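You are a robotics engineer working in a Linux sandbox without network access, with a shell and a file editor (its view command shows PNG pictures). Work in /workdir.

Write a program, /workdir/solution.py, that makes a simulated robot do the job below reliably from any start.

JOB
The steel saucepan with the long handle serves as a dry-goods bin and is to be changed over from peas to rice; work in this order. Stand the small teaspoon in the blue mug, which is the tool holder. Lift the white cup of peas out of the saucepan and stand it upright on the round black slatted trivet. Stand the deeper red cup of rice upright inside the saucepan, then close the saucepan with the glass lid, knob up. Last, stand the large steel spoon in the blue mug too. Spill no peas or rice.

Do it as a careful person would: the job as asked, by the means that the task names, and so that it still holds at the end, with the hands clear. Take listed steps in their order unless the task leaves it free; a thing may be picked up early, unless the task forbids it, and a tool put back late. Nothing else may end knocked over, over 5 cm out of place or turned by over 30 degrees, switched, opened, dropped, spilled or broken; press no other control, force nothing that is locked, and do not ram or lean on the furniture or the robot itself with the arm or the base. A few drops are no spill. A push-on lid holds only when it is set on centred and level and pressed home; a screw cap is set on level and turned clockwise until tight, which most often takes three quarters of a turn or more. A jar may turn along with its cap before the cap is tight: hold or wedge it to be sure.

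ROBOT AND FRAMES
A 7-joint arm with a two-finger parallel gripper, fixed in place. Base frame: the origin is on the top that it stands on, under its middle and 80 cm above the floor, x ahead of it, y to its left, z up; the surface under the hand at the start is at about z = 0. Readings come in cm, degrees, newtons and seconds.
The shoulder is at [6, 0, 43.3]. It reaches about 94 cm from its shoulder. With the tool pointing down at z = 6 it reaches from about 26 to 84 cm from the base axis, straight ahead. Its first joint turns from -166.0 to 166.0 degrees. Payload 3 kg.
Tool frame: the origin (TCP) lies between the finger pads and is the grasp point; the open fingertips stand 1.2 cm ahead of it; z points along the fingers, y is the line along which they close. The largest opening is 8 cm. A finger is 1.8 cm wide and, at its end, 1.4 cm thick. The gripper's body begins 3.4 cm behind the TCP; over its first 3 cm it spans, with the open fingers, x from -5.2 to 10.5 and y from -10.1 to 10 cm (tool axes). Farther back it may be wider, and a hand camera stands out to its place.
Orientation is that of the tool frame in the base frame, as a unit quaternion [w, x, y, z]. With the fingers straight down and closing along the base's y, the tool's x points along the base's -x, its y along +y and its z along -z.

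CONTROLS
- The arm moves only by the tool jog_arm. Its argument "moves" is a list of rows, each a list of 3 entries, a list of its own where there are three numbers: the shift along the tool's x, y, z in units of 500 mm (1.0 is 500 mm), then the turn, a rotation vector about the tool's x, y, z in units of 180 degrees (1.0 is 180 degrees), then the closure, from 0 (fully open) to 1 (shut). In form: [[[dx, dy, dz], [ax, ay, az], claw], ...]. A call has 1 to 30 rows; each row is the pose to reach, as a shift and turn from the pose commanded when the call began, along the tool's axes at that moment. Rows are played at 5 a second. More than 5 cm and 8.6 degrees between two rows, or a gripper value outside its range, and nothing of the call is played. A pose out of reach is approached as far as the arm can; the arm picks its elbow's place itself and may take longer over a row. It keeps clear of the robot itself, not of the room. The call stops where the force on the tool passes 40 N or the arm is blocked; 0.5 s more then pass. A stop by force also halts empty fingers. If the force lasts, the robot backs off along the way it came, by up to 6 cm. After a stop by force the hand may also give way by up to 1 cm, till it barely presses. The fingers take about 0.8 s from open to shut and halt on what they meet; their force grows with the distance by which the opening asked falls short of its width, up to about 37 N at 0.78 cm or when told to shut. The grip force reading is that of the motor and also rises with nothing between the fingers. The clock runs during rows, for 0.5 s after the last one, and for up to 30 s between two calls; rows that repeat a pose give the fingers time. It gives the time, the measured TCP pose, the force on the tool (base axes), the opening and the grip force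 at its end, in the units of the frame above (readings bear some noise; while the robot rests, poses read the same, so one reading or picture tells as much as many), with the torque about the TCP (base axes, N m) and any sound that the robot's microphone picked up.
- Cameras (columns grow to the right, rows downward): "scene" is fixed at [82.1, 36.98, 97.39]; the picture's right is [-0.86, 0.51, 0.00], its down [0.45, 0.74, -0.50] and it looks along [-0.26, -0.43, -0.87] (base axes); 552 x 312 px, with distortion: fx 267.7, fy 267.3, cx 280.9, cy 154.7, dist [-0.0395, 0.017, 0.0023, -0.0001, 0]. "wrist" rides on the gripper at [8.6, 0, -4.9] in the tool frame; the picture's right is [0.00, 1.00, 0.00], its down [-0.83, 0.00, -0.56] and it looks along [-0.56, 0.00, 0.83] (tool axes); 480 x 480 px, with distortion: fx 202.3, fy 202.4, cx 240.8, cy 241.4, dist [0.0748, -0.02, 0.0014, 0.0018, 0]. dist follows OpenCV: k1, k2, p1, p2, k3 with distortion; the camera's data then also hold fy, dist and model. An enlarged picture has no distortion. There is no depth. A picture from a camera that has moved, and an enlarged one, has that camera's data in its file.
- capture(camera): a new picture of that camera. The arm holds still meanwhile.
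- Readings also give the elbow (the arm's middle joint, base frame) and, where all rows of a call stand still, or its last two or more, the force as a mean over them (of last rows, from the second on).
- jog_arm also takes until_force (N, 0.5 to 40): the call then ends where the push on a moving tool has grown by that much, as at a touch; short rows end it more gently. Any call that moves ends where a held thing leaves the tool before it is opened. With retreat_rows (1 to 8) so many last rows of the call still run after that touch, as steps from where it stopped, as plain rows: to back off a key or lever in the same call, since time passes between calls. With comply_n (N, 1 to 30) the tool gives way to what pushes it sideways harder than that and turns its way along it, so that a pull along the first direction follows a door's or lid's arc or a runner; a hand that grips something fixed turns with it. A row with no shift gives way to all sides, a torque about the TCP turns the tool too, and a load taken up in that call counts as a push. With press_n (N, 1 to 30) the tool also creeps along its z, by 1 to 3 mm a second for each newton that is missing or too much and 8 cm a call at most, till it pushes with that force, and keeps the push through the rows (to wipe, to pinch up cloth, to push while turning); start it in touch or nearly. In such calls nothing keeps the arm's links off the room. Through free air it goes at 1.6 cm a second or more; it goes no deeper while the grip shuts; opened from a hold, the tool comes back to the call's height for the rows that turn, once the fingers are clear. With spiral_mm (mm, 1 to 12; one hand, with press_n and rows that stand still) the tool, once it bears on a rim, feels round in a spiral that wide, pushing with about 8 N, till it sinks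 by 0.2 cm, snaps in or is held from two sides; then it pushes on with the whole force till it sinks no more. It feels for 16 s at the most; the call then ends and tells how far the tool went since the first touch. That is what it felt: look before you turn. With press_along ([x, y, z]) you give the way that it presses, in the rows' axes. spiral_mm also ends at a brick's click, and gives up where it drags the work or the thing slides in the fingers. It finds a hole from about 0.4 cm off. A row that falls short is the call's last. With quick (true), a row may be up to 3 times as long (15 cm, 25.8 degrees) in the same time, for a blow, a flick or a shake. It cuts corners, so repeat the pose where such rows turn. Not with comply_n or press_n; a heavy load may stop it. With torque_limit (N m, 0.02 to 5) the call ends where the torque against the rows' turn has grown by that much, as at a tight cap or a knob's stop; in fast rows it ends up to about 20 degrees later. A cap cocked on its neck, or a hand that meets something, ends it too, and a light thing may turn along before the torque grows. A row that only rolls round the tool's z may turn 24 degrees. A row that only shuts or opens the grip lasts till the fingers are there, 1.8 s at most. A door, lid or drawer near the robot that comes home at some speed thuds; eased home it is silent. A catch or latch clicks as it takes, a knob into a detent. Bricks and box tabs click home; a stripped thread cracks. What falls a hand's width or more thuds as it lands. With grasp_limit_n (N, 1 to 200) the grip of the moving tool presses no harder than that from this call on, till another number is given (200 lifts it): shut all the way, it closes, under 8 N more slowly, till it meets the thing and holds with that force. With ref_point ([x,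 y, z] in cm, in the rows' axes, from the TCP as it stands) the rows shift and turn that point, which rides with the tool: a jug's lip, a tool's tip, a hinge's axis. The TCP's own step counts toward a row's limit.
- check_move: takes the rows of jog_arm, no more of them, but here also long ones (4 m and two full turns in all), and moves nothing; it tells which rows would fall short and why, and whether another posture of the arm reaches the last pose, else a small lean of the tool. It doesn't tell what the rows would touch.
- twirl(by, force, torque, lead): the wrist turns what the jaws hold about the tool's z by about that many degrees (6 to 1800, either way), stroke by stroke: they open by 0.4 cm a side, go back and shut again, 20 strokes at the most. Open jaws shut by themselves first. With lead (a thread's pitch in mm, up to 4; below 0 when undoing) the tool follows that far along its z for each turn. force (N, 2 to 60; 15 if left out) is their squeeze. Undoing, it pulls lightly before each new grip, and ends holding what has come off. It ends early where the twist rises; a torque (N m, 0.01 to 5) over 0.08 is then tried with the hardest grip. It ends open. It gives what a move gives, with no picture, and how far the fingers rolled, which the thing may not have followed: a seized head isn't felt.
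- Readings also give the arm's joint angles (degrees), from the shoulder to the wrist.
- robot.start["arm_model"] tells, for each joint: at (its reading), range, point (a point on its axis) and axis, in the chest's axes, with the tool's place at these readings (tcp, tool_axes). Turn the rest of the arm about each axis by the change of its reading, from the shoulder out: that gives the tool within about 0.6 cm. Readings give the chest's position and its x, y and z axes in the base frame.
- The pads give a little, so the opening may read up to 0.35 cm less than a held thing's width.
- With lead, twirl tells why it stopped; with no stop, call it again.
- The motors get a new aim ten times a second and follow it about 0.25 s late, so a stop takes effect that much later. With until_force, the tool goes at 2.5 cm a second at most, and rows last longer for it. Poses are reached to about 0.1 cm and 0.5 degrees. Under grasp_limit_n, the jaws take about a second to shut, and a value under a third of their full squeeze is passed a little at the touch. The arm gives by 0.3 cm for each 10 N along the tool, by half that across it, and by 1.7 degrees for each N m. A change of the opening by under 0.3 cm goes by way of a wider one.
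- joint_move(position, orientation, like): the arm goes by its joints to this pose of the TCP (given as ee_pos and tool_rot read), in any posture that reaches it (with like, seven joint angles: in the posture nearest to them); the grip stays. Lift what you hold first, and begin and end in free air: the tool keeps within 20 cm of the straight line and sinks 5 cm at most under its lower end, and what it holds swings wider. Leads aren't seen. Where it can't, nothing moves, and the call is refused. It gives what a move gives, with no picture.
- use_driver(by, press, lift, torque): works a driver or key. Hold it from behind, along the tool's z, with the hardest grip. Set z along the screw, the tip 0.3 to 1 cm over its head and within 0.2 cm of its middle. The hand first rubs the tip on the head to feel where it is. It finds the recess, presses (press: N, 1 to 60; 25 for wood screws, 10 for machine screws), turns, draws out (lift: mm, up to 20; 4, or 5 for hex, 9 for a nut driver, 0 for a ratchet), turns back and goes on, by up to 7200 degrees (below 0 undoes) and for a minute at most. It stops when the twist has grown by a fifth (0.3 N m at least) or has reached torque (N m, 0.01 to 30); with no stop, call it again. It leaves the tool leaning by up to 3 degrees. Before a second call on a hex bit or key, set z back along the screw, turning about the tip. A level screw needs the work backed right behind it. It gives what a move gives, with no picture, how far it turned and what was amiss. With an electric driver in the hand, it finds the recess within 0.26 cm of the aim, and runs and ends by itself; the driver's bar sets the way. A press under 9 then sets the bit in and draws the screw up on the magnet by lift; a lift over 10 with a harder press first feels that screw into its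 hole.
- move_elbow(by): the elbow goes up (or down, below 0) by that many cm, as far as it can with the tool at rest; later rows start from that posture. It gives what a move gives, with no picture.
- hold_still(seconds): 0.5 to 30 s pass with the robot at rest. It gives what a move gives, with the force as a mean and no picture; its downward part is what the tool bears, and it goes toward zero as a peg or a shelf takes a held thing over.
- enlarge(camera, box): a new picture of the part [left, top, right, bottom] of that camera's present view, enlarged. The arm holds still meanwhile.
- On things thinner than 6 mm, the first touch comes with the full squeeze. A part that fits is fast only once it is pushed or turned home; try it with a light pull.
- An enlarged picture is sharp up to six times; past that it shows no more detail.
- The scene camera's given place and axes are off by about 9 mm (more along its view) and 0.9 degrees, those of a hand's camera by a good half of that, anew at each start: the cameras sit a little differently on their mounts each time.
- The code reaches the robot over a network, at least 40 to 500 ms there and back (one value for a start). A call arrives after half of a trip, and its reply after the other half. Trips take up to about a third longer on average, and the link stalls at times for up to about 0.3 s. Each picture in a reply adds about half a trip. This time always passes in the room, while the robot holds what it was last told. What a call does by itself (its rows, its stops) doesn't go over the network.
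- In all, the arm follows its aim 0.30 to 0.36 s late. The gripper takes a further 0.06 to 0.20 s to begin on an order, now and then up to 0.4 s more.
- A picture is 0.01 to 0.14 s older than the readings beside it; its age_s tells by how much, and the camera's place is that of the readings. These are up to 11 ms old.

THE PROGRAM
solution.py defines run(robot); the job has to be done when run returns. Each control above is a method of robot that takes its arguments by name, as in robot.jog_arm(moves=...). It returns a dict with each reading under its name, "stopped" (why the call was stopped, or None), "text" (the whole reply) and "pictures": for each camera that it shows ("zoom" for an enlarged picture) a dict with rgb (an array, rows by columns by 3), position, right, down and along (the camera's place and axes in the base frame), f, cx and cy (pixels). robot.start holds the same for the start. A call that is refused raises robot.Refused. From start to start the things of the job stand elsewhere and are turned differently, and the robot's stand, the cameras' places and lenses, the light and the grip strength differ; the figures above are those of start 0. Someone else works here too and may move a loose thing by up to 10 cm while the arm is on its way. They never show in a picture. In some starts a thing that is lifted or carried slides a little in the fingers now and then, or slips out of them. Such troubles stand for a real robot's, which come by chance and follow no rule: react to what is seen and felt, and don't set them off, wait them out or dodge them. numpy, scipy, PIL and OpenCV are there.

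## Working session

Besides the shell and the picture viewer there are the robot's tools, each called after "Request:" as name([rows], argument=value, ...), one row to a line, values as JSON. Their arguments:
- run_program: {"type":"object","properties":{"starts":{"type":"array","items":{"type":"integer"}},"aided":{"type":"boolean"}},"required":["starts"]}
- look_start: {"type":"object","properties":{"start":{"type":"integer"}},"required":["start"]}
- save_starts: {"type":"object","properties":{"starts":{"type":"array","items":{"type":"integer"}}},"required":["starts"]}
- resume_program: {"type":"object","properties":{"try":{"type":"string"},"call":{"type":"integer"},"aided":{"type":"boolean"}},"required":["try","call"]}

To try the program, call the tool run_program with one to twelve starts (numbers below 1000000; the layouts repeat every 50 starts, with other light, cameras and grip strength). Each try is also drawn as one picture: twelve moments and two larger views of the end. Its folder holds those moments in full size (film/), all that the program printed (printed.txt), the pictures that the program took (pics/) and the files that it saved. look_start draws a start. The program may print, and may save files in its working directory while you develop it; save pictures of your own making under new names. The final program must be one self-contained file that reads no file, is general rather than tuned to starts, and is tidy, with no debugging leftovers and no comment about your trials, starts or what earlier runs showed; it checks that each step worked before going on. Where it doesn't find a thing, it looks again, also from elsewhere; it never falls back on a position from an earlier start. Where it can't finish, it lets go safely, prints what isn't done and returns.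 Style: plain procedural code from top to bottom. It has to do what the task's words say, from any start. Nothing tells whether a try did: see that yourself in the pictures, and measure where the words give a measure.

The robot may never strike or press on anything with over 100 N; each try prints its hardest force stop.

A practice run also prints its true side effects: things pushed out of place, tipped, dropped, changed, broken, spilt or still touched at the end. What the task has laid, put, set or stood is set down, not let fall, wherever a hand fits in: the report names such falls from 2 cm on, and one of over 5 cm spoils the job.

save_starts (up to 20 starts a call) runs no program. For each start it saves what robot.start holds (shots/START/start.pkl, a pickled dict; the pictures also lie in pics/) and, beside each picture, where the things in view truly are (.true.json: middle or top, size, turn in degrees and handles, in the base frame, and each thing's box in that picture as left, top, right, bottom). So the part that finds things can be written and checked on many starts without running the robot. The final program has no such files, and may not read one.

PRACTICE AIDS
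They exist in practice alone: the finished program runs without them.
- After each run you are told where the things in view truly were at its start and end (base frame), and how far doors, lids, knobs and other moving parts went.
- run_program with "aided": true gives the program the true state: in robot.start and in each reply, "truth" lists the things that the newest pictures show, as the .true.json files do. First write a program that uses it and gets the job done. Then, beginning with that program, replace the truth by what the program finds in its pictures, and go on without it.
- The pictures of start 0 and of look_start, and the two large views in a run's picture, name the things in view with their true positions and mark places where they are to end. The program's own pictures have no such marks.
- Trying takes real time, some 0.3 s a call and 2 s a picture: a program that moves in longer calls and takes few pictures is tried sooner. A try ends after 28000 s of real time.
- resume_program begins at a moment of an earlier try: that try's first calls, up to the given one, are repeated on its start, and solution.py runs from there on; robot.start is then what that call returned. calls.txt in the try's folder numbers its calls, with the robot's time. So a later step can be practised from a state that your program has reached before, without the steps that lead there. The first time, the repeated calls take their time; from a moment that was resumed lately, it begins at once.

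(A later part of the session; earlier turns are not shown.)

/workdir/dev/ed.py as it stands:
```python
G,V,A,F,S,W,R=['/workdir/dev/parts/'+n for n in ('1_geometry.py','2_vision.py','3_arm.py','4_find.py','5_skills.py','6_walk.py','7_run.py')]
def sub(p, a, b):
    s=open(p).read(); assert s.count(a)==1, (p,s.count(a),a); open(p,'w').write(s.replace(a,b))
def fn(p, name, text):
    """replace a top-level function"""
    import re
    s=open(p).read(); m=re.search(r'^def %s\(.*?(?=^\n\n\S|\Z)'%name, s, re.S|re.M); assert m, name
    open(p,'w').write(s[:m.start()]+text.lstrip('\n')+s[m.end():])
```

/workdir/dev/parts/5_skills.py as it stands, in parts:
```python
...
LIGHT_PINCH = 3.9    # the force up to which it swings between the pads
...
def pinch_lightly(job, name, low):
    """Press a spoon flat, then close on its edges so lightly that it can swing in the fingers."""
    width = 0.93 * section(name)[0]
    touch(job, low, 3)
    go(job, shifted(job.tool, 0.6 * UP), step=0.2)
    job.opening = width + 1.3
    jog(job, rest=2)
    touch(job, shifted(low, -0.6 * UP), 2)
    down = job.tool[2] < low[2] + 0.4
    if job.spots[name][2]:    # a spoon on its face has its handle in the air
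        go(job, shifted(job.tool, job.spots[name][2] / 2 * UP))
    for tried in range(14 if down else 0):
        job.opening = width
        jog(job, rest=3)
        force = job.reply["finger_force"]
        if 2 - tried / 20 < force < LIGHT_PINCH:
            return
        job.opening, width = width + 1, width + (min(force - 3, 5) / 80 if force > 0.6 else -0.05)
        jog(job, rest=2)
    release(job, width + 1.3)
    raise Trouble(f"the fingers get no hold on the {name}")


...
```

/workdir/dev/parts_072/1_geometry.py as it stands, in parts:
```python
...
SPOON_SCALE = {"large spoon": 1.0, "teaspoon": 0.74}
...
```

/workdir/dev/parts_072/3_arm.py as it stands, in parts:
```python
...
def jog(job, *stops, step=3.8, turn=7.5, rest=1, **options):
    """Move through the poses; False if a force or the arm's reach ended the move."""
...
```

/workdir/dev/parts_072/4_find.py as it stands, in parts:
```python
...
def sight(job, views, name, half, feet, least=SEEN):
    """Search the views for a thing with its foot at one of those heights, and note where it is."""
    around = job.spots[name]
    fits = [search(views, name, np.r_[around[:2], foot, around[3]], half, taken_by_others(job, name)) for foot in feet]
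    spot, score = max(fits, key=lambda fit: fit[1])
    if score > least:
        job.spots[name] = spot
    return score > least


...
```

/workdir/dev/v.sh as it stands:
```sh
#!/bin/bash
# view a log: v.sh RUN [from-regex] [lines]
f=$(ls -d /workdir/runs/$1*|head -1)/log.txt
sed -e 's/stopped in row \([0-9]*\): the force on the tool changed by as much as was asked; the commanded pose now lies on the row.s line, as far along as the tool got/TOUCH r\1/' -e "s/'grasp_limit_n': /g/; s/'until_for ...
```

```bash
cd /workdir; cat dev/parts/6_walk.py dev/parts/7_run.py; cat dev/build.sh dev/log.py dev/c.sh
```

```text
# ---------------------------------------------------------------- a lid beyond the hand's reach
#
# The large spoon walks it closer. Lying on the counter, it is pushed with its handle under the lid's rim; a press on
# the tip of its bowl raises the rim, and a turn swings the lid about its far edge, to the left and right by turns.

SKIRT = 8.05    # the radius of the ring on which the lid stands
TUCKED = 8.95    # from the lid's middle to the middle of the handle's round end, when that is under the rim
HANDLE_END, BOWL_BOTTOM, LEVER_POINT, BOWL_TIP = -8.9, 6.4, 9.1, 9.47    # along the large spoon
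BOWL_TOP, SKIM = 1.4, 0.35    # the heights of the fingertips on the bowl, and while they push at its tip
RUN_UP, RUN_OUT = 3.3, 5.5    # how far the spoon goes forwards before a stroke and back after it
PUSH_LEAN = 26    # leaning more, the fingers would meet the tip with their ends and tilt the spoon
SHOVE = 0.005    # how far, for each degree of the swing, the handle keeps pushing in under the rim


def on_spoon(spot, along, height, lean):
    """The pose with the fingertips' edge across a lying spoon and the fingers leaning towards its handle."""
    return fingertip_pose(spot[:3] + along * unit(spot[3]) + height * UP, wrist_yaw(spot[3], spot), lean)


def advanced(spot, far):
    """The spot of a spoon that has moved that far, handle first."""
    return spot - np.r_[far * unit(spot[3]), 0]


def swing_spots(lid, yaw, toward, swing):
    """The spoon's spots while its handle swings the lid; the bowl follows like a wheel, which never slips sideways."""
    far_edge, spots = lid[:3] + SKIRT * unit(toward), []
    for done in np.linspace(0, swing, 2 + abs(swing) // 5):
        end = far_edge - (SKIRT + TUCKED - SHOVE * abs(done)) * unit(toward + done)
        if spots:
            yaw += wrap(bearing(advanced(spots[-1], -BOWL_BOTTOM)[:3] - end) - yaw)
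        spots.append(advanced(np.r_[end, yaw], HANDLE_END))
    return spots + [advanced(spots[-1], -RUN_OUT)]


def stroke_poses(waiting, spots, lean):
    """The poses that push the spoon in and step over its tip, and those that lever and swing it."""
    push_lean = min(lean, PUSH_LEAN)
    behind = BOWL_TIP + 2 * HALF_PAD * np.cos(np.radians(push_lean))
    stages = [(behind, SKIM, push_lean), (behind + 0.3, SKIM + 0.3, push_lean), (behind, BOWL_TOP + 0.6, push_lean),
              (LEVER_POINT, BOWL_TOP + 0.6, lean)]
    pushing = [on_spoon(waiting, behind + 1, SKIM, push_lean)] + [on_spoon(spots[0], *stage) for stage in stages]
    return pushing, [on_spoon(spot, LEVER_POINT, BOWL_TOP - 0.5, lean) for spot in spots]


def useful_swings(job, lid, swings):
    """The swings that suit a lid in that place, best first, as (its place after it, bearing of its far edge, swing)."""
    others, wishes = obstacles(job, ["lid", "large spoon"]), []
    for toward, swing in product(outward(lid) + np.arange(-70, 71, 5), swings):
        after = lid[:3] + (SKIRT + SHOVE * abs(swing)) * unit(toward) - SKIRT * unit(toward + swing)
        room = gap(np.array([[*after, 9]]), others)
        on_counter = 6 < depth(job, after) < 17.5 and depth(job, lid[:3] + SKIRT * unit(toward)) > 1
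        if on_counter and room > 0 and distance(after) < distance(lid) + 0.3:
            cost = distance(after) + 0.04 * (depth(job, after) - 9) ** 2 + max(0, 2 - room)
            wishes.append((cost, after, toward, swing))
    return [wish[1:] for wish in sorted(wishes, key=lambda wish: wish[0])]


def fit_stroke(job, lid, toward, swing):
    """A stroke for that swing, as (spot where the spoon waits, swing, lean of the hand); None if there is none."""
    for heading in sorted(outward(lid) + np.arange(-39, 19, 3), key=lambda heading: abs(heading - toward)):
        tip = lid[:3] - TUCKED * unit(toward) - (LEVER_POINT - HANDLE_END) * unit(heading)
        if abs(heading - toward) > 60 or distance(tip) > 85.5:
            continue
        spots = swing_spots(lid, heading + 180, toward, swing)
        waiting = advanced(spots[0], -RUN_UP)
        room = np.min([spoon_room(job, "large spoon", spot, ["lid"]) for spot in [waiting] + spots])
        if room < 0.3 or abs(wrap(spots[-1][3] + 180 - toward - swing)) > 55:
            continue
        for lean in LEANS:
            pushing, levering = stroke_poses(waiting, spots, lean)
            poses = [levering[0], *levering[-2:], *pushing[:2], on_spoon(waiting, BOWL_BOTTOM, BOWL_TOP, lean)]
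            if in_reach(*poses, spare=0.1) and clearance(job, poses, 0, ["large spoon", "lid"]) > 0.4:
                return waiting, swing, lean
    return None


def plan_stroke(job):
    """The most useful stroke after which the lid can still be swung back towards the counter's front."""
    lid, deepest = job.spots["lid"], np.inf
    inwards = int(np.sign(np.cross(unit(outward(lid)), unit(job.edge[3]))[2]))
    for after, toward, swing in useful_swings(job, lid, (-35, -28, -21, -15, 15, 21, 28, 35)):
        stroke = depth(job, after) < deepest and fit_stroke(job, lid, toward, swing)
        if stroke:
            ways_back = (fit_stroke(job, after, *back[1:]) for back in useful_swings(job, after, [-15 * inwards]))
            if swing * inwards < 0 or distance(after) < 85 or any(ways_back):
                return stroke
            deepest = depth(job, after) - 0.3
    return None


def plan_slide_to_wait(job, goal):
    """The slide that brings the large spoon to a spot, or else nearest to it with its bowl still within reach."""
    now = job.spots["large spoon"]
    nearer = [spot for spot in spots_around(now)
              if apart(spot, goal) < apart(now, goal) - 3 and distance(advanced(spot, -BOWL_BOTTOM)) < 81]
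    nearer.sort(key=lambda spot: apart(spot, goal))
    return plan_slide(job, "large spoon", [goal] * bool(abs(wrap(goal[3] - now[3])) < 100) + nearer)


def watch(job):
    """Find the lid and the spoon in one picture."""
    travel(job, on_spoon(job.spots["large spoon"], BOWL_BOTTOM, 15, 38))
    view = look(job)
    for name in ("lid", "large spoon"):
        if not sight(job, [view], name, 12, (0,)):
            look_around_for(job, name)


def make_stroke(job, swing, lean):
    """Push the waiting spoon under the rim, lever the rim up, swing the lid and draw the spoon out again."""
    lid, waiting = job.spots["lid"], job.spots["large spoon"]
    aside = (lid - advanced(waiting, -HANDLE_END))[:3] @ unit(waiting[3] - 90) / TUCKED
    spots = swing_spots(lid, waiting[3], waiting[3] + 180 + np.degrees(np.arcsin(np.clip(aside, -1, 1))), swing)
    (behind, pushed, *step_over), (pressed, *swung, out) = stroke_poses(waiting, spots, lean)
    job.opening = 0.0
    travel(job, shifted(behind, 3 * UP))
    check_unmoved(job, "large spoon")
    lower(job, behind)
    jog(job, pushed, step=0.4, until_force=8)
    jog(job, *step_over, step=0.6)
    job.spots["large spoon"] = spots[0]
    if touch(job, pressed, 3):
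        jog(job, shifted(job.tool, -0.8 * UP), step=0.15)
        jog(job, *level(job, swung), step=0.4, turn=2.5)
        jog(job, shifted(job.tool, 0.68 * UP), step=0.15)
        jog(job, *level(job, [out]), step=0.7)
        job.spots["large spoon"] = spots[-1]
    jog(job, shifted(job.tool, 1.5 * UP), step=0.3)


def walk_lid(job):
    """Make strokes until the hand reaches the lid's knob or no stroke is left."""
    for _ in range(40):
        stroke = None if plan_knob_grasp(job) else plan_stroke(job)
        if not stroke:
            return
        (waiting, swing, lean), lid = stroke, job.spots["lid"]
        for _ in range(6):
            drag(job, "large spoon", 4, plan_slide_to_wait, waiting)
            if apart(job.spots["large spoon"], waiting) < 1.5:
                break
        watch(job)
        if apart(job.spots["large spoon"], waiting) + span(job.spots["lid"] - lid) < 2.2:
            make_stroke(job, swing, lean)
            watch(job)


# ---------------------------------------------------------------- the job

TRIES = 20


def fetch_lid(job):
    """Bring the lid to where the hand reaches its knob."""
    for _ in range(6):
        if distance(job.spots["lid"]) > 90 and not plan_lid_drag(job):
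            walk_lid(job)
        if plan_knob_grasp(job):
            return
        if not plan_lid_drag(job):
            if distance(job.spots["lid"]) > 93:
                raise Trouble("the lid is out of reach, even with the large spoon")
            drag(job, "large spoon", 4, plan_slide_aside, "lid")
        drag(job, "lid", 10, plan_lid_drag)


def close_saucepan(job):
    if job.held != "lid":
        fetch_lid(job)
        take(job, "lid", line_up(job, "lid", plan_knob_grasp), 7.0)
    set_down(job, "saucepan", LID_SEAT, 5, 7.0)
    locate(job, "lid")
    if not stands_on(job, "lid", "saucepan", LID_SEAT, 0.7):
        raise Trouble("the lid does not sit squarely on the saucepan")


def back_off(job):
    """Rise from where a step broke off, and open the fingers if they are empty."""
    if job.tool[2] < 30:
        jog(job, shifted(job.tool, 6 * UP), step=1.5)
    if not job.held:
        job.opening = 8.0
        jog(job, shifted(job.tool, (6 if job.tool[2] < 20 else 0) * UP), grasp_limit_n=FULL_GRIP)


def let_go(job):
    """Put down what the hand holds, and take the hand clear."""
    back_off(job)
    if job.held in SPOON_SCALE:
        lay_down(job)
    elif job.held:
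        travel(job, shifted(job.grasp[0], 3 * UP))
        touch(job, shifted(job.grasp[0], -1.2 * UP), 4)
        release(job, job.reply["grip_width"] + 2)
        withdraw(job, 4 * UP)


def carry_out(job, step, *details):
    """Try a step until it has worked; False if it never does."""
    for attempt in range(TRIES):
        job.attempt = attempt
        try:
            if attempt:
                back_off(job)
            if step is not survey:
                straighten_arm(job)
                if attempt % 4 == 3 and not job.held:
                    review(job)
            step(job, *details)
            return True
        except (Trouble, job.robot.Refused) as trouble:
            print(f"Trouble: {trouble}.")
    return False


def run(robot):
    job = SimpleNamespace(
        robot=robot,
        reply=None, tool=None, opening=8.0,    # the newest readings, the tool's pose, the opening asked for
        mount=np.zeros(6),                     # the hand camera's true shift and turn on its mount
        heading=None, edge=None,               # the bearing of the work place, the counter's front edge
        spots={}, in_mug=[],                   # where the things are
        held=None, load=None,                  # what the hand holds, and its bulk in the tool frame
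        grasp=None, side=None,                 # the pose and spot of a cup or lid when taken; the side of a held spoon
        attempt=0, takes=0)                    # the failed tries at this step; the tries at taking a spoon
    joints = robot.start["joint angles"]
    note(job, robot.start, joints[0] + joints[2] - joints[6])
    steps = [("looking over the counter", survey),
             ("teaspoon into the mug", stand_spoon, "teaspoon"),
             ("pea cup onto the trivet", move_cup, "pea cup", "trivet", TRIVET_TOP, 5),
             ("rice cup into the saucepan", move_cup, "rice cup", "saucepan", PAN_FLOOR, 11),
             ("lid onto the saucepan", close_saucepan),
             ("large spoon into the mug", stand_spoon, "large spoon")]
    while steps and carry_out(job, *steps[0][1:]):
        steps.pop(0)
    if steps:
        carry_out(job, let_go)
        print(f"Not done: {', '.join(step[0] for step in steps)}.")
#!/bin/bash
cd /workdir; cat dev/parts/*.py "$@" > solution.py; python3 -m py_compile solution.py && wc -l solution.py


# ======== development wrapper (not part of the final program)
import sys as _sys, time as _time, json as _json
_LOG = open("log.txt", "w"); _J = open("joints.txt", "w"); _T = {}; _N = [0]
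def L(*a):
    print(*a, file=_LOG, flush=True)
def _r(v, n=1): return np.round(np.asarray(v, float), n).tolist()
class _Spy:
    def __init__(s, robot): s._r = robot; s.start = robot.start; s.Refused = robot.Refused
    def __getattr__(s, name):
        f = getattr(s._r, name)
        def call(**k):
            r = f(**k); _N[0] += 1
            fr = _sys._getframe(1); chain = []
            while fr and len(chain) < 5: chain.append(fr.f_code.co_name); fr = fr.f_back
            chain = [c for c in chain if c not in ('jog', 'go', 'carry_out', '_run', 'run', 'w')]
            if name == 'check_move':
                if "every row is in reach" not in r['text']: L(_N[0], 'check', chain[2:3], r['text'][:170].replace('\n', ' '))
                return r
            ch = []
            if 'joint angles' in r and name != 'capture': print(_json.dumps([_N[0], '<'.join(chain[:2]), r['ee_pos'], r['tool_rot'], r['joint angles'], r['elbow']]), file=_J, flush=True)
            for t in r.get('truth', []):
                if t['name'] in ('teaspoon', 'spoon', 'mug', 'cup of peas', 'cup of rice', 'saucepan', 'saucepan lid', 'trivet'):
                    v = (t['centre'], t['yaw'], t['tilt'])
                    o = _T.get(t['name'])
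                    if o is None or np.abs(np.subtract(o[0], v[0])).max() > .15 or abs(o[2] - v[2]) > 1: ch.append(f"{t['name']}{v}".replace(' ', '')); _T[t['name']] = v
            if name == 'jog_arm':
                L(_N[0], '<'.join(chain[:2]), {a: b for a, b in k.items() if a not in ('moves', 'press_along')} or '', _r(r['ee_pos'], 2), 'F', _r(r['contact_force']), 'w', r['grip_width'], ('f%.1f' % r['finger_force'] if 0.4 < r['finger_force'] < 30 else ''), ('J%s' % np.round(r['joint angles']).astype(int).tolist() if 'travel' in chain[:1] and abs(r['joint angles'][2]) > 45 else ''), r['stopped'] or '', 'OOR' if 'out of reach' in r['text'] else '', [l for l in r['text'].split('\n') if 'sound' in l or 'heard' in l] or '', *ch)
            else: L(_N[0], name, *ch)
            return r
        return call
def TRUE(name): return _T.get(name)
def _wrap(name, show):
    f = globals()[name]
    def w(*a, **k):
        t = _time.time(); r = f(*a, **k); L('   *', name, show(a, r), '%.1fs' % (_time.time() - t)); return r
    globals()[name] = w
_wrap('search', lambda a, r: (a[1], _r(r[0], 2), round(float(r[1]), 2)))
_wrap('read_survey', lambda a, r: (r, _r(a[0].mount, 2), _r(a[0].edge)))
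_wrap('climb', lambda a, r: 0) if 0 else 0
_wrap('plan_stroke', lambda a, r: r and (_r(r[0]), r[1], r[2], _r(a[0].spots['lid'][:2])))
for _n in [n for n in list(globals()) if n.startswith('plan_') and n != 'plan_stroke']:
    _wrap(_n, lambda a, r: r and [_r(p) for p in r[1:]] if isinstance(r, list) else r)
_run = run
def run(robot):
    _run(_Spy(robot))
#!/bin/bash
sed 's/the commanded pose.*got//; s/(the readings.*one//; s/the commanded pose is now the measured one//; s/the force on the tool changed by as much as was asked//' | grep -v "capture$\|move_elbow$\|overlook" | cut -c1-${1:-200}
```

```bash
cd /workdir; cp -r dev/parts dev/parts_073; cat > /tmp/e.py <<'EOF'
import sys
sys.path.insert(0,'dev')
from ed import *
sub(F, '''    spot, score = max(fits, key=lambda fit: fit[1])
    if score > least:
        job.spots[name] = spot''', '''    doubt = 0.04 * (name in SPOON_SCALE)    # a spoon seldom lies on its face
    spot, score = max(fits, key=lambda fit: fit[1] - doubt * bool(fit[0][2]))
    if score > least:
        job.spots[name] = spot''')
sub(S, '''        job.opening = width
        jog(job, rest=3)
        force = job.reply["finger_force"]
        if 2 - tried / 20 < force < LIGHT_PINCH:
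            return
        job.opening, width = width + 1, width + (min(force - 3, 5) / 80 if force > 0.6 else -0.05)
        jog(job, rest=2)
''', '''        job.opening = width
        if jog(job, rest=3):
            force = job.reply["finger_force"]
            if 2 - tried / 20 < force < LIGHT_PINCH:
                return
            width += min(force - 3, 5) / 80 if force > 0.6 else -0.04
        job.opening = width + 1
        jog(job, rest=2)
''')
EOF
python3 /tmp/e.py; dev/build.sh dev/log.py; awk 'length>120' dev/parts/*.py
```

```text
1473 solution.py
```

Request:
run_program(starts=[55,68,69,70,71,73,74,75,77,79,80,82], aided=true)

```text
start 55: the program ran to its end; ended at 1506 s after 731 calls; force stops 0; side effects: none; picture: runs/074_start55/film.png
truly, at the start (base frame, cm): teaspoon middle [84.1, 4.9, 0.7], turned 88.0 degrees; mug middle [85.0, -22.8, 4.8], turned -90.0 degrees; cup of peas middle [67.0, -19.0, 4.3], turned 180.0 degrees; trivet middle [33.8, -7.7, 0.9], turned -8.0 degrees; cup of rice middle [49.4, -26.3, 4.3], turned 153.0 degrees; saucepan middle [67.0, -27.4, 4.9], turned -90.0 degrees; saucepan lid middle [115.3, 2.8, 2.9], turned 55.0 degrees; spoon middle [69.7, -0.1, 0.9], turned 180.0 degrees; left burner knob middle [25.0, -18.9, 5.1], turned to 0.0 degrees (shut 0.0, open 160.0); quail egg middle [27.2, -40.8, 18.1], turned -32.0 degrees
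truly, at the end (base frame, cm): teaspoon middle [82.4, -20.3, 7.4], turned -16.0 degrees; mug middle [85.0, -22.8, 4.8], turned -90.0 degrees; cup of peas middle [33.9, -7.8, 5.6], turned 150.0 degrees; trivet middle [33.8, -7.7, 0.9], turned -8.0 degrees; cup of rice middle [67.0, -19.0, 4.8], turned 169.0 degrees; saucepan middle [67.0, -27.3, 4.9], turned -90.0 degrees; saucepan lid middle [66.9, -19.0, 12.0], turned 90.0 degrees; spoon middle [82.5, -20.3, 9.6], turned -15.0 degrees; garlic bulb middle [98.0, -21.0, 4.4], turned -160.0 degrees; mortar middle [85.0, -38.0, 4.3], turned 180.0 degrees; carrot middle [108.0, -31.0, 3.4], turned -172.0 degrees; wooden board middle [108.0, -25.0, 0.9], turned -178.0 degrees; peeled quail egg middle [98.8, -43.3, 1.7], turned 0.0 degrees; steel bowl middle [75.0, -52.0, 4.3], turned 180.0 degrees; peeled quail egg middle [98.8, -46.8, 1.7], turned -17.0 degrees; peeled quail egg middle [103.2, -43.3, 1.7], turned -162.0 degrees
truly, parts that move: left burner knob turns from 0 (shut) to 160 (open) degrees: 0 at the start, 0 to 0 on the way, 0 at the end; left pot cupboard door turns from 0 (shut) to 108 (open) degrees: 0 at the start, 0 to 0 on the way, 0 at the end; right pot cupboard door turns from 0 (shut) to 108 (open) degrees: 0 at the start, 0 to 0 on the way, 0 at the end; top counter unit drawer slides from 0 (shut) to 475 (open) mm: 0 at the start, 0 to 0 on the way, 0 at the end

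start 68: the program ran to its end; ended at 1319 s after 675 calls; force stops 0; side effects: none; picture: runs/074_start68/film.png
truly, at the start (base frame, cm): teaspoon middle [78.6, 8.7, 0.7], turned -167.0 degrees; mug middle [85.0, -22.8, 4.8], turned -90.0 degrees; cup of peas middle [67.0, -19.0, 4.3], turned 180.0 degrees; trivet middle [29.4, 4.8, 0.9], turned -137.0 degrees; cup of rice middle [51.0, -13.0, 4.3], turned 180.0 degrees; saucepan middle [67.0, -27.4, 4.9], turned -90.0 degrees; saucepan lid middle [104.8, 4.8, 2.9], turned 101.0 degrees; spoon middle [70.4, -2.6, 0.9], turned -21.0 degrees
truly, at the end (base frame, cm): mug middle [85.0, -22.8, 4.8], turned -90.0 degrees; cup of peas middle [29.5, 4.8, 5.6], turned 105.0 degrees; trivet middle [29.4, 4.8, 0.9], turned -137.0 degrees; cup of rice middle [67.0, -19.1, 4.8], turned -179.0 degrees; saucepan middle [66.9, -27.5, 4.9], turned -89.0 degrees; saucepan lid middle [66.8, -19.2, 12.0], turned 180.0 degrees; spoon middle [82.6, -20.4, 9.0], turned -15.0 degrees; garlic bulb middle [98.0, -21.0, 4.4], turned -160.0 degrees; mortar middle [85.0, -38.0, 4.3], turned 180.0 degrees; carrot middle [108.0, -31.0, 3.4], turned -172.0 degrees; wooden board middle [108.0, -25.0, 0.9], turned -178.0 degrees; peeled quail egg middle [98.8, -43.3, 1.7], turned 0.0 degrees; steel bowl middle [75.0, -52.0, 4.3], turned 180.0 degrees; peeled quail egg middle [98.8, -46.8, 1.7], turned -17.0 degrees; peeled quail egg middle [103.2, -43.3, 1.7], turned -162.0 degrees; yellow dish middle [101.0, -45.0, 1.5], turned 180.0 degrees
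truly, parts that move: left burner knob turns from 0 (shut) to 160 (open) degrees: 0 at the start, 0 to 0 on the way, 0 at the end; right pot cupboard door turns from 0 (shut) to 108 (open) degrees: 0 at the start, 0 to 0 on the way, 0 at the end; top counter unit drawer slides from 0 (shut) to 475 (open) mm: 0 at the start, 0 to 0 on the way, 0 at the end; left pot cupboard door turns from 0 (shut) to 108 (open) degrees: 0 at the start, 0 to 0 on the way, 0 at the end
Trouble: the teaspoon does not sit right in the fingers.
Trouble: the fingers have lost the lid.
Trouble: the fingers have lost the lid.
Trouble: the fingers have lost the large spoon.
Trouble: the fingers have lost the large spoon.
Trouble: the hand finds no way to the large spoon.

start 69: the program ran to its end; ended at 680 s after 344 calls; force stops 0; side effects: none; picture: runs/074_start69/film.png
truly, at the start (base frame, cm): teaspoon middle [79.7, -3.5, 0.7], turned -10.0 degrees; mug middle [85.2, -21.4, 4.8], turned 94.0 degrees; cup of peas middle [67.0, -19.0, 4.3], turned 180.0 degrees; trivet middle [31.4, 2.0, 0.9], turned -83.0 degrees; cup of rice middle [51.2, -19.7, 4.3], turned 7.0 degrees; saucepan middle [67.0, -27.4, 4.9], turned -90.0 degrees; saucepan lid middle [108.8, 4.0, 2.9], turned 136.0 degrees; spoon middle [65.2, 4.8, 0.9], turned 105.0 degrees
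truly, at the end (base frame, cm): mug middle [85.2, -21.4, 4.8], turned 94.0 degrees; cup of peas middle [67.1, -15.7, 4.3], turned 179.0 degrees; trivet middle [31.4, 2.0, 0.9], turned -83.0 degrees; cup of rice middle [51.2, -19.7, 4.3], turned 7.0 degrees; saucepan middle [67.0, -27.3, 4.9], turned -91.0 degrees; saucepan lid middle [108.8, 4.0, 2.9], turned 136.0 degrees; spoon middle [65.2, 4.8, 0.9], turned 105.0 degrees; mortar middle [85.0, -38.0, 4.3], turned 180.0 degrees; garlic bulb middle [98.0, -21.0, 4.4], turned -160.0 degrees
truly, parts that move: left burner knob turns from 0 (shut) to 160 (open) degrees: 0 at the start, 0 to 0 on the way, 0 at the end; left pot cupboard door turns from 0 (shut) to 108 (open) degrees: 0 at the start, 0 to 0 on the way, 0 at the end; right pot cupboard door turns from 0 (shut) to 108 (open) degrees: 0 at the start, 0 to 0 on the way, 0 at the end
Trouble: the fingers have lost the pea cup.
Trouble: something is in the hand's way.
Trouble: something is in the hand's way.
Trouble: something is in the hand's way.
Trouble: something is in the hand's way.
Trouble: something is in the hand's way.
Trouble: something is in the hand's way.
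Trouble: something is in the hand's way.
Trouble: something is in the hand's way.
Trouble: something is in the hand's way.
Trouble: something is in the hand's way.
Trouble: something is in the hand's way.
Trouble: something is in the hand's way.
Trouble: something is in the hand's way.
Trouble: something is in the hand's way.
Trouble: something is in the hand's way.
Trouble: something is in the hand's way.
Trouble: something is in the hand's way.
Trouble: something is in the hand's way.
Trouble: something is in the hand's way.
Not done: pea cup onto the trivet, rice cup into the saucepan, lid onto the saucepan, large spoon into the mug.

start 70: the program ran to its end; ended at 351 s after 185 calls; force stops 0; side effects: none; picture: runs/074_start70/film.png
truly, at the start (base frame, cm): teaspoon middle [73.5, -0.8, 0.7], turned 86.0 degrees; mug middle [75.0, -22.8, 4.8], turned -90.0 degrees; cup of peas middle [57.0, -19.0, 4.3], turned 180.0 degrees; trivet middle [31.6, 5.9, 0.9], turned -9.0 degrees; cup of rice middle [41.2, -26.8, 4.3], turned -11.0 degrees; saucepan middle [57.0, -27.3, 4.9], turned -90.0 degrees; saucepan lid middle [90.4, -0.7, 2.9], turned -13.0 degrees; spoon middle [55.0, 4.9, 0.9], turned 42.0 degrees
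truly, at the end (base frame, cm): teaspoon middle [72.5, -20.2, 7.3], turned -18.0 degrees; mug middle [75.0, -22.8, 4.8], turned -90.0 degrees; cup of peas middle [31.7, 5.9, 5.6], turned 150.0 degrees; trivet middle [31.6, 5.9, 0.9], turned -9.0 degrees; cup of rice middle [57.0, -19.0, 4.8], turned 5.0 degrees; saucepan middle [57.0, -27.3, 4.9], turned -90.0 degrees; saucepan lid middle [57.1, -19.1, 12.0], turned -13.0 degrees; spoon middle [72.5, -20.3, 9.6], turned -16.0 degrees; garlic bulb middle [88.0, -21.0, 4.4], turned -160.0 degrees; mortar middle [75.0, -38.0, 4.3], turned 180.0 degrees; carrot middle [98.0, -31.0, 3.4], turned -172.0 degrees; wooden board middle [98.0, -25.0, 0.9], turned -178.0 degrees; peeled quail egg middle [88.8, -43.3, 1.7], turned 0.0 degrees; steel bowl middle [65.0, -52.0, 4.3], turned 180.0 degrees; peeled quail egg middle [88.8, -46.7, 1.7], turned -17.0 degrees; peeled quail egg middle [93.2, -43.3, 1.7], turned -162.0 degrees
truly, parts that move: left pot cupboard door turns from 0 (shut) to 108 (open) degrees: 0 at the start, 0 to 0 on the way, 0 at the end; left burner knob turns from 0 (shut) to 160 (open) degrees: 0 at the start, 0 to 0 on the way, 0 at the end; right pot cupboard door turns from 0 (shut) to 108 (open) degrees: 0 at the start, 0 to 0 on the way, 0 at the end

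start 71: the program ran to its end; ended at 378 s after 192 calls; force stops 0; side effects: none; picture: runs/074_start71/film.png
truly, at the start (base frame, cm): teaspoon middle [69.0, 3.0, 0.7], turned -180.0 degrees; mug middle [72.3, -16.5, 4.8], turned 98.0 degrees; cup of peas middle [57.0, -19.0, 4.3], turned 180.0 degrees; trivet middle [34.9, 3.7, 0.9], turned 96.0 degrees; cup of rice middle [40.4, -16.1, 4.3], turned -43.0 degrees; saucepan middle [57.0, -27.3, 4.9], turned -90.0 degrees; saucepan lid middle [93.8, 3.6, 2.9], turned 144.0 degrees; spoon middle [64.3, 9.8, 0.9], turned 176.0 degrees; quail egg middle [19.7, -42.7, 18.5], turned -31.0 degrees; quail egg middle [17.2, -40.8, 18.1], turned -32.0 degrees; aluminium pot middle [15.0, -41.5, 18.4], turned -180.0 degrees; quail egg middle [16.8, -45.9, 20.0], turned 25.0 degrees; quail egg middle [17.1, -43.7, 17.5], turned -151.0 degrees; quail egg middle [19.0, -46.0, 18.0], turned -51.0 degrees; quail egg middle [14.4, -41.9, 17.7], turned 29.0 degrees; quail egg middle [14.6, -44.5, 19.0], turned -111.0 degrees
truly, at the end (base frame, cm): teaspoon middle [69.9, -17.5, 7.5], turned -15.0 degrees; mug middle [72.3, -16.5, 4.8], turned 98.0 degrees; cup of peas middle [34.9, 3.7, 5.6], turned -31.0 degrees; trivet middle [34.9, 3.7, 0.9], turned 96.0 degrees; cup of rice middle [57.1, -18.9, 4.8], turned -28.0 degrees; saucepan middle [57.0, -27.3, 4.9], turned -90.0 degrees; saucepan lid middle [56.9, -18.9, 12.0], turned 143.0 degrees; spoon middle [70.2, -17.8, 9.6], turned -14.0 degrees; garlic bulb middle [88.0, -21.0, 4.4], turned -160.0 degrees; mortar middle [75.0, -38.0, 4.3], turned 180.0 degrees; carrot middle [98.0, -31.0, 3.4], turned -172.0 degrees; wooden board middle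 [98.0, -25.0, 0.9], turned -178.0 degrees; peeled quail egg middle [88.8, -43.3, 1.7], turned 0.0 degrees; steel bowl middle [65.0, -52.0, 4.3], turned 180.0 degrees; peeled quail egg middle [88.8, -46.7, 1.7], turned -17.0 degrees; peeled quail egg middle [93.2, -43.3, 1.7], turned -162.0 degrees
truly, parts that move: left pot cupboard door turns from 0 (shut) to 108 (open) degrees: 0 at the start, 0 to 0 on the way, 0 at the end; right pot cupboard door turns from 0 (shut) to 108 (open) degrees: 0 at the start, 0 to 0 on the way, 0 at the end; left burner knob turns from 0 (shut) to 160 (open) degrees: 0 at the start, 0 to 0 on the way, 0 at the end

start 73: the program ran to its end; ended at 388 s after 210 calls; force stops 0; side effects: none; picture: runs/074_start73/film.png
truly, at the start (base frame, cm): teaspoon middle [77.5, 3.3, 0.7], turned 91.0 degrees; mug middle [73.6, -20.0, 4.8], turned 80.0 degrees; cup of peas middle [57.0, -19.0, 4.3], turned 180.0 degrees; trivet middle [29.4, 5.7, 0.9], turned 17.0 degrees; cup of rice middle [41.0, -13.0, 4.3], turned 180.0 degrees; saucepan middle [57.0, -27.3, 4.9], turned -90.0 degrees; saucepan lid middle [93.5, 1.6, 2.9], turned -81.0 degrees; spoon middle [53.0, 4.1, 0.9], turned 48.0 degrees
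truly, at the end (base frame, cm): teaspoon middle [70.8, -21.0, 7.3], turned -17.0 degrees; mug middle [73.6, -20.0, 4.8], turned 80.0 degrees; cup of peas middle [29.7, 5.7, 5.6], turned 105.0 degrees; trivet middle [29.4, 5.7, 0.9], turned 17.0 degrees; cup of rice middle [57.0, -19.2, 4.8], turned -180.0 degrees; saucepan middle [57.0, -27.3, 4.9], turned -90.0 degrees; saucepan lid middle [57.0, -19.0, 12.0], turned -81.0 degrees; spoon middle [71.0, -21.1, 9.4], turned -18.0 degrees; mortar middle [75.0, -38.0, 4.3], turned 180.0 degrees; garlic bulb middle [88.0, -21.0, 4.4], turned -160.0 degrees; carrot middle [98.0, -31.0, 3.4], turned -172.0 degrees; wooden board middle [98.0, -25.0, 0.9], turned -178.0 degrees; peeled quail egg middle [88.8, -43.3, 1.7], turned 0.0 degrees; steel bowl middle [65.0, -52.0, 4.3], turned 180.0 degrees; peeled quail egg middle [88.8, -46.8, 1.7], turned -17.0 degrees; peeled quail egg middle [93.2, -43.3, 1.7], turned -162.0 degrees
truly, parts that move: left pot cupboard door turns from 0 (shut) to 108 (open) degrees: 0 at the start, 0 to 0 on the way, 0 at the end; left burner knob turns from 0 (shut) to 160 (open) degrees: 0 at the start, 0 to 0 on the way, 0 at the end; right pot cupboard door turns from 0 (shut) to 108 (open) degrees: 0 at the start, 0 to 0 on the way, 0 at the end

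start 74: the program ran to its end; ended at 1321 s after 748 calls; force stops 0; side effects: pea cup tipped; spilled 15 ml or g; pea cup was dropped, not set down; something was spilt; cup of peas was let fall 10 cm into its place; picture: runs/074_start74/film.png
truly, at the start (base frame, cm): teaspoon middle [55.7, 7.4, 0.7], turned 176.0 degrees; mug middle [63.6, -22.0, 4.8], turned 97.0 degrees; cup of peas middle [47.0, -19.0, 4.3], turned 180.0 degrees; trivet middle [24.1, 5.0, 0.9], turned 83.0 degrees; cup of rice middle [30.1, -31.4, 4.3], turned -54.0 degrees; saucepan middle [47.0, -27.3, 4.9], turned -90.0 degrees; saucepan lid middle [89.2, 3.8, 2.9], turned -50.0 degrees; spoon middle [50.8, -2.5, 0.9], turned 24.0 degrees
truly, at the end (base frame, cm): teaspoon middle [62.4, -23.4, 7.7], turned -23.0 degrees; mug middle [63.6, -22.0, 4.8], turned 97.0 degrees; cup of peas middle [39.6, -7.6, 4.1], turned -179.0 degrees; trivet middle [24.1, 5.0, 0.9], turned 83.0 degrees; cup of rice middle [30.1, -31.4, 4.3], turned -54.0 degrees; saucepan middle [47.0, -27.3, 4.9], turned -90.0 degrees; saucepan lid middle [89.2, 3.8, 2.9], turned -50.0 degrees; spoon middle [50.8, -2.5, 0.9], turned 24.0 degrees
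truly, parts that move: right pot cupboard door turns from 0 (shut) to 108 (open) degrees: 0 at the start, 0 to 0 on the way, 0 at the end; left pot cupboard door turns from 0 (shut) to 108 (open) degrees: 0 at the start, 0 to 0 on the way, 0 at the end; left burner knob turns from 0 (shut) to 160 (open) degrees: 0 at the start, 0 to 0 on the way, 0 at the end
Trouble: the fingers have lost the pea cup.
Trouble: the hand finds no way to the pea cup.
Trouble: the hand finds no way to the pea cup.
Trouble: the hand finds no way to the pea cup.
Trouble: the hand finds no way to the pea cup.
Trouble: the hand finds no way to the pea cup.
Trouble: the hand finds no way to the pea cup.
Trouble: the hand finds no way to the pea cup.
Trouble: the hand finds no way to the pea cup.
Trouble: the hand finds no way to the pea cup.
Trouble: the hand finds no way to the pea cup.
Trouble: the hand finds no way to the pea cup.
Trouble: the hand finds no way to the pea cup.
Trouble: the hand finds no way to the pea cup.
Trouble: the hand finds no way to the pea cup.
Trouble: the hand finds no way to the pea cup.
Trouble: the hand finds no way to the pea cup.
Trouble: the hand finds no way to the pea cup.
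Trouble: the hand finds no way to the pea cup.
Trouble: the hand finds no way to the pea cup.
Not done: pea cup onto the trivet, rice cup into the saucepan, lid onto the saucepan, large spoon into the mug.

start 75: the program ran to its end; ended at 1646 s after 657 calls; force stops 0; side effects: none; picture: runs/074_start75/film.png
truly, at the start (base frame, cm): teaspoon middle [64.8, 53.9, 0.7], turned 61.0 degrees; mug middle [67.3, 36.1, 4.8], turned -134.0 degrees; cup of peas middle [53.7, 26.9, 4.3], turned -135.0 degrees; trivet middle [21.7, 29.2, 0.9], turned 33.0 degrees; cup of rice middle [38.2, 19.8, 4.3], turned -135.0 degrees; saucepan middle [59.6, 21.0, 4.9], turned -45.0 degrees; saucepan lid middle [76.4, 76.9, 2.9], turned 119.0 degrees; spoon middle [39.0, 42.4, 0.9], turned 140.0 degrees
truly, at the end (base frame, cm): teaspoon middle [66.1, 36.0, 7.5], turned 31.0 degrees; mug middle [67.3, 36.1, 4.8], turned -134.0 degrees; cup of peas middle [21.7, 29.4, 5.6], turned -136.0 degrees; trivet middle [21.7, 29.2, 0.9], turned 33.0 degrees; cup of rice middle [53.7, 26.9, 4.8], turned -137.0 degrees; saucepan middle [59.6, 21.0, 4.9], turned -45.0 degrees; saucepan lid middle [53.7, 26.9, 12.0], turned 130.0 degrees; spoon middle [66.5, 36.1, 9.6], turned 29.0 degrees; mortar middle [79.9, 26.2, 4.3], turned -135.0 degrees; garlic bulb middle [77.1, 47.4, 4.4], turned -115.0 degrees; carrot middle [91.2, 47.4, 3.4], turned -127.0 degrees; wooden board middle [87.0, 51.6, 0.9], turned -133.0 degrees; peeled quail egg middle [93.4, 32.2, 1.7], turned 45.0 degrees; steel bowl middle [82.7, 9.2, 4.3], turned -135.0 degrees; peeled quail egg middle [95.8, 29.8, 1.7], turned 28.0 degrees; peeled quail egg middle [96.5, 35.3, 1.7], turned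 -117.0 degrees
truly, parts that move: left burner knob turns from 0 (shut) to 160 (open) degrees: 0 at the start, 0 to 0 on the way, 0 at the end; left pot cupboard door turns from 0 (shut) to 108 (open) degrees: 0 at the start, 0 to 0 on the way, 0 at the end
Trouble: the large spoon has moved.

start 77: the program ran to its end; ended at 1714 s after 801 calls; force stops 0; side effects: none; picture: runs/074_start77/film.png
truly, at the start (base frame, cm): teaspoon middle [86.8, 5.8, 0.7], turned 171.0 degrees; mug middle [93.5, -19.2, 4.8], turned 3.0 degrees; cup of peas middle [77.0, -19.0, 4.3], turned 180.0 degrees; trivet middle [38.7, 2.1, 0.9], turned 62.0 degrees; cup of rice middle [62.1, -14.4, 4.3], turned 0.0 degrees; saucepan middle [77.0, -27.4, 4.9], turned -90.0 degrees; saucepan lid middle [116.6, 3.2, 2.9], turned 62.0 degrees; spoon middle [79.7, -0.1, 0.9], turned 180.0 degrees; skimmer middle [26.3, -38.5, 24.2], turned 149.0 degrees; aluminium pot middle [35.0, -41.5, 18.4], turned 180.0 degrees; quail egg middle [37.2, -40.8, 18.1], turned -32.0 degrees; quail egg middle [34.4, -41.9, 17.7], turned 29.0 degrees; quail egg middle [34.6, -44.6, 19.0], turned -111.0 degrees; quail egg middle [32.8, -46.3, 20.3], turned -171.0 degrees; quail egg middle [32.1, -44.4, 18.3], turned 93.0 degrees; quail egg middle [36.8, -45.9, 20.0], turned 25.0 degrees
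truly, at the end (base frame, cm): teaspoon middle [89.9, -18.7, 6.7], turned -14.0 degrees; mug middle [93.5, -19.2, 4.8], turned 3.0 degrees; cup of peas middle [38.5, 2.0, 5.6], turned -54.0 degrees; trivet middle [38.7, 2.1, 0.9], turned 62.0 degrees; cup of rice middle [77.0, -19.0, 4.8], turned -150.0 degrees; saucepan middle [77.0, -27.4, 4.9], turned -90.0 degrees; saucepan lid middle [76.8, -19.0, 12.0], turned 64.0 degrees; spoon middle [89.4, -18.8, 8.9], turned -15.0 degrees; mortar middle [95.0, -38.0, 4.3], turned 180.0 degrees; garlic bulb middle [108.0, -21.0, 4.4], turned -160.0 degrees; carrot middle [118.0, -31.0, 3.4], turned -172.0 degrees; wooden board middle [118.0, -25.0, 0.9], turned -178.0 degrees; steel bowl middle [85.0, -52.0, 4.3], turned 180.0 degrees; peeled quail egg middle [108.8, -43.4, 1.7], turned 0.0 degrees; peeled quail egg middle [108.8, -46.8, 1.7], turned -17.0 degrees; peeled quail egg middle [113.2, -43.3, 1.7], turned -162.0 degrees
truly, parts that move: left burner knob turns from 0 (shut) to 160 (open) degrees: 0 at the start, 0 to 0 on the way, 0 at the end; right pot cupboard door turns from 0 (shut) to 108 (open) degrees: 0 at the start, 0 to 0 on the way, 0 at the end; top counter unit drawer slides from 0 (shut) to 475 (open) mm: 0 at the start, 0 to 0 on the way, 0 at the end; second counter unit drawer slides from 0 (shut) to 475 (open) mm: 0 at the start, 0 to 0 on the way, 0 at the end; left pot cupboard door turns from 0 (shut) to 108 (open) degrees: 0 at the start, 0 to 0 on the way, 0 at the end

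start 79: the program ran to its end; ended at 571 s after 332 calls; force stops 0; side effects: none; picture: runs/074_start79/film.png
truly, at the start (base frame, cm): teaspoon middle [75.2, 4.6, 0.7], turned 91.0 degrees; mug middle [74.8, -16.1, 4.8], turned 87.0 degrees; cup of peas middle [57.0, -19.0, 4.3], turned 180.0 degrees; trivet middle [32.4, 5.1, 0.9], turned 146.0 degrees; cup of rice middle [41.0, -13.0, 4.3], turned 180.0 degrees; saucepan middle [57.0, -27.3, 4.9], turned -90.0 degrees; saucepan lid middle [95.6, 1.2, 2.9], turned -152.0 degrees; spoon middle [56.3, 5.1, 0.9], turned -97.0 degrees
truly, at the end (base frame, cm): teaspoon middle [73.3, -15.6, 7.4], turned -60.0 degrees; mug middle [74.8, -16.1, 4.8], turned 87.0 degrees; cup of peas middle [32.5, 5.1, 5.6], turned 150.0 degrees; trivet middle [32.4, 5.1, 0.9], turned 146.0 degrees; cup of rice middle [56.9, -19.0, 4.8], turned 180.0 degrees; saucepan middle [57.0, -27.3, 4.9], turned -90.0 degrees; saucepan lid middle [57.0, -19.1, 12.0], turned 148.0 degrees; spoon middle [72.0, -16.9, 9.2], turned -23.0 degrees; garlic bulb middle [88.0, -21.0, 4.4], turned -160.0 degrees; mortar middle [75.0, -38.0, 4.3], turned 180.0 degrees; carrot middle [98.0, -31.0, 3.4], turned -172.0 degrees; wooden board middle [98.0, -25.0, 0.9], turned -178.0 degrees; peeled quail egg middle [88.8, -43.3, 1.7], turned 0.0 degrees; steel bowl middle [65.0, -52.0, 4.3], turned 180.0 degrees; peeled quail egg middle [93.2, -43.3, 1.7], turned -162.0 degrees; peeled quail egg middle [88.8, -46.7, 1.7], turned -17.0 degrees
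truly, parts that move: left pot cupboard door turns from 0 (shut) to 108 (open) degrees: 0 at the start, 0 to 0 on the way, 0 at the end; left burner knob turns from 0 (shut) to 160 (open) degrees: 0 at the start, 0 to 0 on the way, 0 at the end; right pot cupboard door turns from 0 (shut) to 108 (open) degrees: 0 at the start, 0 to 0 on the way, 0 at the end
Trouble: the saucepan is not under the lid.
Trouble: the saucepan is not under the lid.
Trouble: the saucepan is not under the lid.
Trouble: the saucepan is not under the lid.
Trouble: the saucepan is not under the lid.
Trouble: the saucepan is not under the lid.
Trouble: the saucepan is not under the lid.

start 80: the program ran to its end; ended at 526 s after 257 calls; force stops 0; side effects: none; picture: runs/074_start80/film.png
truly, at the start (base frame, cm): teaspoon middle [75.0, 4.3, 0.7], turned -30.0 degrees; mug middle [62.9, -22.8, 4.8], turned -180.0 degrees; cup of peas middle [47.0, -19.0, 4.3], turned 180.0 degrees; trivet middle [25.4, 4.5, 0.9], turned -180.0 degrees; cup of rice middle [29.7, -18.1, 4.3], turned -137.0 degrees; saucepan middle [47.0, -27.3, 4.9], turned -90.0 degrees; saucepan lid middle [92.7, 0.6, 2.9], turned -91.0 degrees; spoon middle [53.3, -4.4, 0.9], turned -15.0 degrees; aluminium pot middle [5.0, -41.5, 18.4], turned 180.0 degrees
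truly, at the end (base frame, cm): teaspoon middle [62.1, -21.9, 7.4], turned -23.0 degrees; mug middle [62.9, -22.8, 4.8], turned -180.0 degrees; cup of peas middle [26.4, 4.3, 5.6], turned 74.0 degrees; trivet middle [25.4, 4.5, 0.9], turned -180.0 degrees; cup of rice middle [47.0, -18.9, 4.8], turned -108.0 degrees; saucepan middle [47.0, -27.3, 4.9], turned -90.0 degrees; saucepan lid middle [46.8, -19.1, 12.0], turned -108.0 degrees; spoon middle [62.4, -21.1, 9.4], turned -36.0 degrees; garlic bulb middle [78.0, -21.0, 4.4], turned -160.0 degrees; mortar middle [65.0, -38.0, 4.3], turned 180.0 degrees; carrot middle [88.0, -31.0, 3.4], turned -172.0 degrees; wooden board middle [88.0, -25.0, 0.9], turned -178.0 degrees; peeled quail egg middle [78.8, -43.3, 1.7], turned 0.0 degrees; steel bowl middle [55.0, -52.0, 4.3], turned 180.0 degrees; peeled quail egg middle [78.8, -46.7, 1.7], turned -17.0 degrees; peeled quail egg middle [83.2, -43.3, 1.7], turned -162.0 degrees
truly, parts that move: left pot cupboard door turns from 0 (shut) to 108 (open) degrees: 0 at the start, 0 to 0 on the way, 0 at the end; left burner knob turns from 0 (shut) to 160 (open) degrees: 0 at the start, 0 to 0 on the way, 0 at the end; right pot cupboard door turns from 0 (shut) to 108 (open) degrees: 0 at the start, 0 to 0 on the way, 0 at the end
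Trouble: the teaspoon has moved.
Trouble: the fingers have lost the pea cup.

start 82: the program ran to its end; ended at 1362 s after 641 calls; force stops 0; side effects: none; picture: runs/074_start82/film.png
truly, at the start (base frame, cm): teaspoon middle [82.1, 3.3, 0.7], turned 1.0 degrees; mug middle [74.2, -16.2, 4.8], turned -109.0 degrees; cup of peas middle [57.0, -19.0, 4.3], turned 180.0 degrees; trivet middle [36.0, 4.1, 0.9], turned -176.0 degrees; cup of rice middle [40.5, -16.2, 4.3], turned 18.0 degrees; saucepan middle [57.0, -27.3, 4.9], turned -90.0 degrees; saucepan lid middle [109.9, 5.2, 2.9], turned -85.0 degrees; spoon middle [53.6, 4.6, 0.9], turned -89.0 degrees; left burner knob middle [15.0, -18.9, 5.1], turned to 0.0 degrees (shut 0.0, open 160.0)
truly, at the end (base frame, cm): teaspoon middle [72.1, -14.0, 7.4], turned -13.0 degrees; mug middle [74.2, -16.2, 4.8], turned -109.0 degrees; cup of peas middle [35.9, 4.2, 5.6], turned 175.0 degrees; trivet middle [36.0, 4.1, 0.9], turned -176.0 degrees; cup of rice middle [56.7, -19.1, 4.8], turned 32.0 degrees; saucepan middle [57.0, -27.3, 4.9], turned -90.0 degrees; saucepan lid middle [56.9, -19.0, 12.0], turned -31.0 degrees; spoon middle [72.4, -14.0, 9.5], turned -14.0 degrees; garlic bulb middle [88.0, -21.0, 4.4], turned -160.0 degrees; mortar middle [75.0, -38.0, 4.3], turned 180.0 degrees; carrot middle [98.0, -31.0, 3.4], turned -172.0 degrees; wooden board middle [98.0, -25.0, 0.9], turned -178.0 degrees; peeled quail egg middle [88.8, -43.3, 1.7], turned 0.0 degrees; onion middle [108.0, -20.0, 5.7], turned 180.0 degrees
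truly, parts that move: left burner knob turns from 0 (shut) to 160 (open) degrees: 0 at the start, 0 to 0 on the way, 0 at the end; left pot cupboard door turns from 0 (shut) to 108 (open) degrees: 0 at the start, 0 to 0 on the way, 0 at the end
```

```bash
cd /workdir; cat dev/around.sh; for s in 69 74 80; do echo == $s; grep -n "plan_cup_pinch" runs/074_start$s/log.txt | head -3; done
```

```text
#!/bin/bash
# around.sh RUN regex before after [width]
/workdir/dev/v.sh $1 read_survey 5000 600 | grep -v -E 'check \[|move_elbow$' | sed -E 's/\(the readings.*measured one//; s/; the commanded pose is now the measured one//; s/stopped in row [0-9]*: //; s/ [0-9.]*s$//; s/ F \[[^]]*\]//' | grep -E -B$3 -A$4 "$2" | cut -c1-${5:-190}
== 69
91:   * plan_cup_pinch [[66.9, -14.4, 10.4, 180.1, 0.0, 8.0], [66.9, -14.4, 7.4, 180.1, 0.0, 8.0]] 1.3s
96:   * plan_cup_pinch [[66.8, -14.6, 10.4, 180.1, 0.0, 8.0], [66.8, -14.6, 7.4, 180.1, 0.0, 8.0]] 0.5s
108:   * plan_cup_pinch [[66.8, -14.6, 10.4, 180.1, 0.0, 8.0], [66.8, -14.6, 7.4, 180.1, 0.0, 8.0]] 1.1s
== 74
66:   * plan_cup_pinch [[47.1, -14.4, 10.4, 179.8, 0.0, 8.0], [47.1, -14.4, 7.4, 179.8, 0.0, 8.0]] 1.4s
71:   * plan_cup_pinch [[46.9, -14.5, 10.4, 179.8, 0.0, 8.0], [46.9, -14.5, 7.4, 179.8, 0.0, 8.0]] 0.3s
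83:   * plan_cup_pinch [[46.9, -14.5, 10.4, 179.8, 0.0, 8.0], [46.9, -14.5, 7.4, 179.8, 0.0, 8.0]] 0.3s
== 80
84:   * plan_cup_pinch [[47.0, -14.4, 10.4, 179.9, 0.0, 8.0], [47.0, -14.4, 7.4, 179.9, 0.0, 8.0]] 0.3s
90:   * plan_cup_pinch [[46.9, -14.6, 10.4, 179.9, 0.0, 8.0], [46.9, -14.6, 7.4, 179.9, 0.0, 8.0]] 0.3s
105:   * plan_cup_pinch [[46.9, -14.6, 10.4, 179.9, 0.0, 8.0], [46.9, -14.6, 7.4, 179.9, 0.0, 8.0]] 0.3s
```

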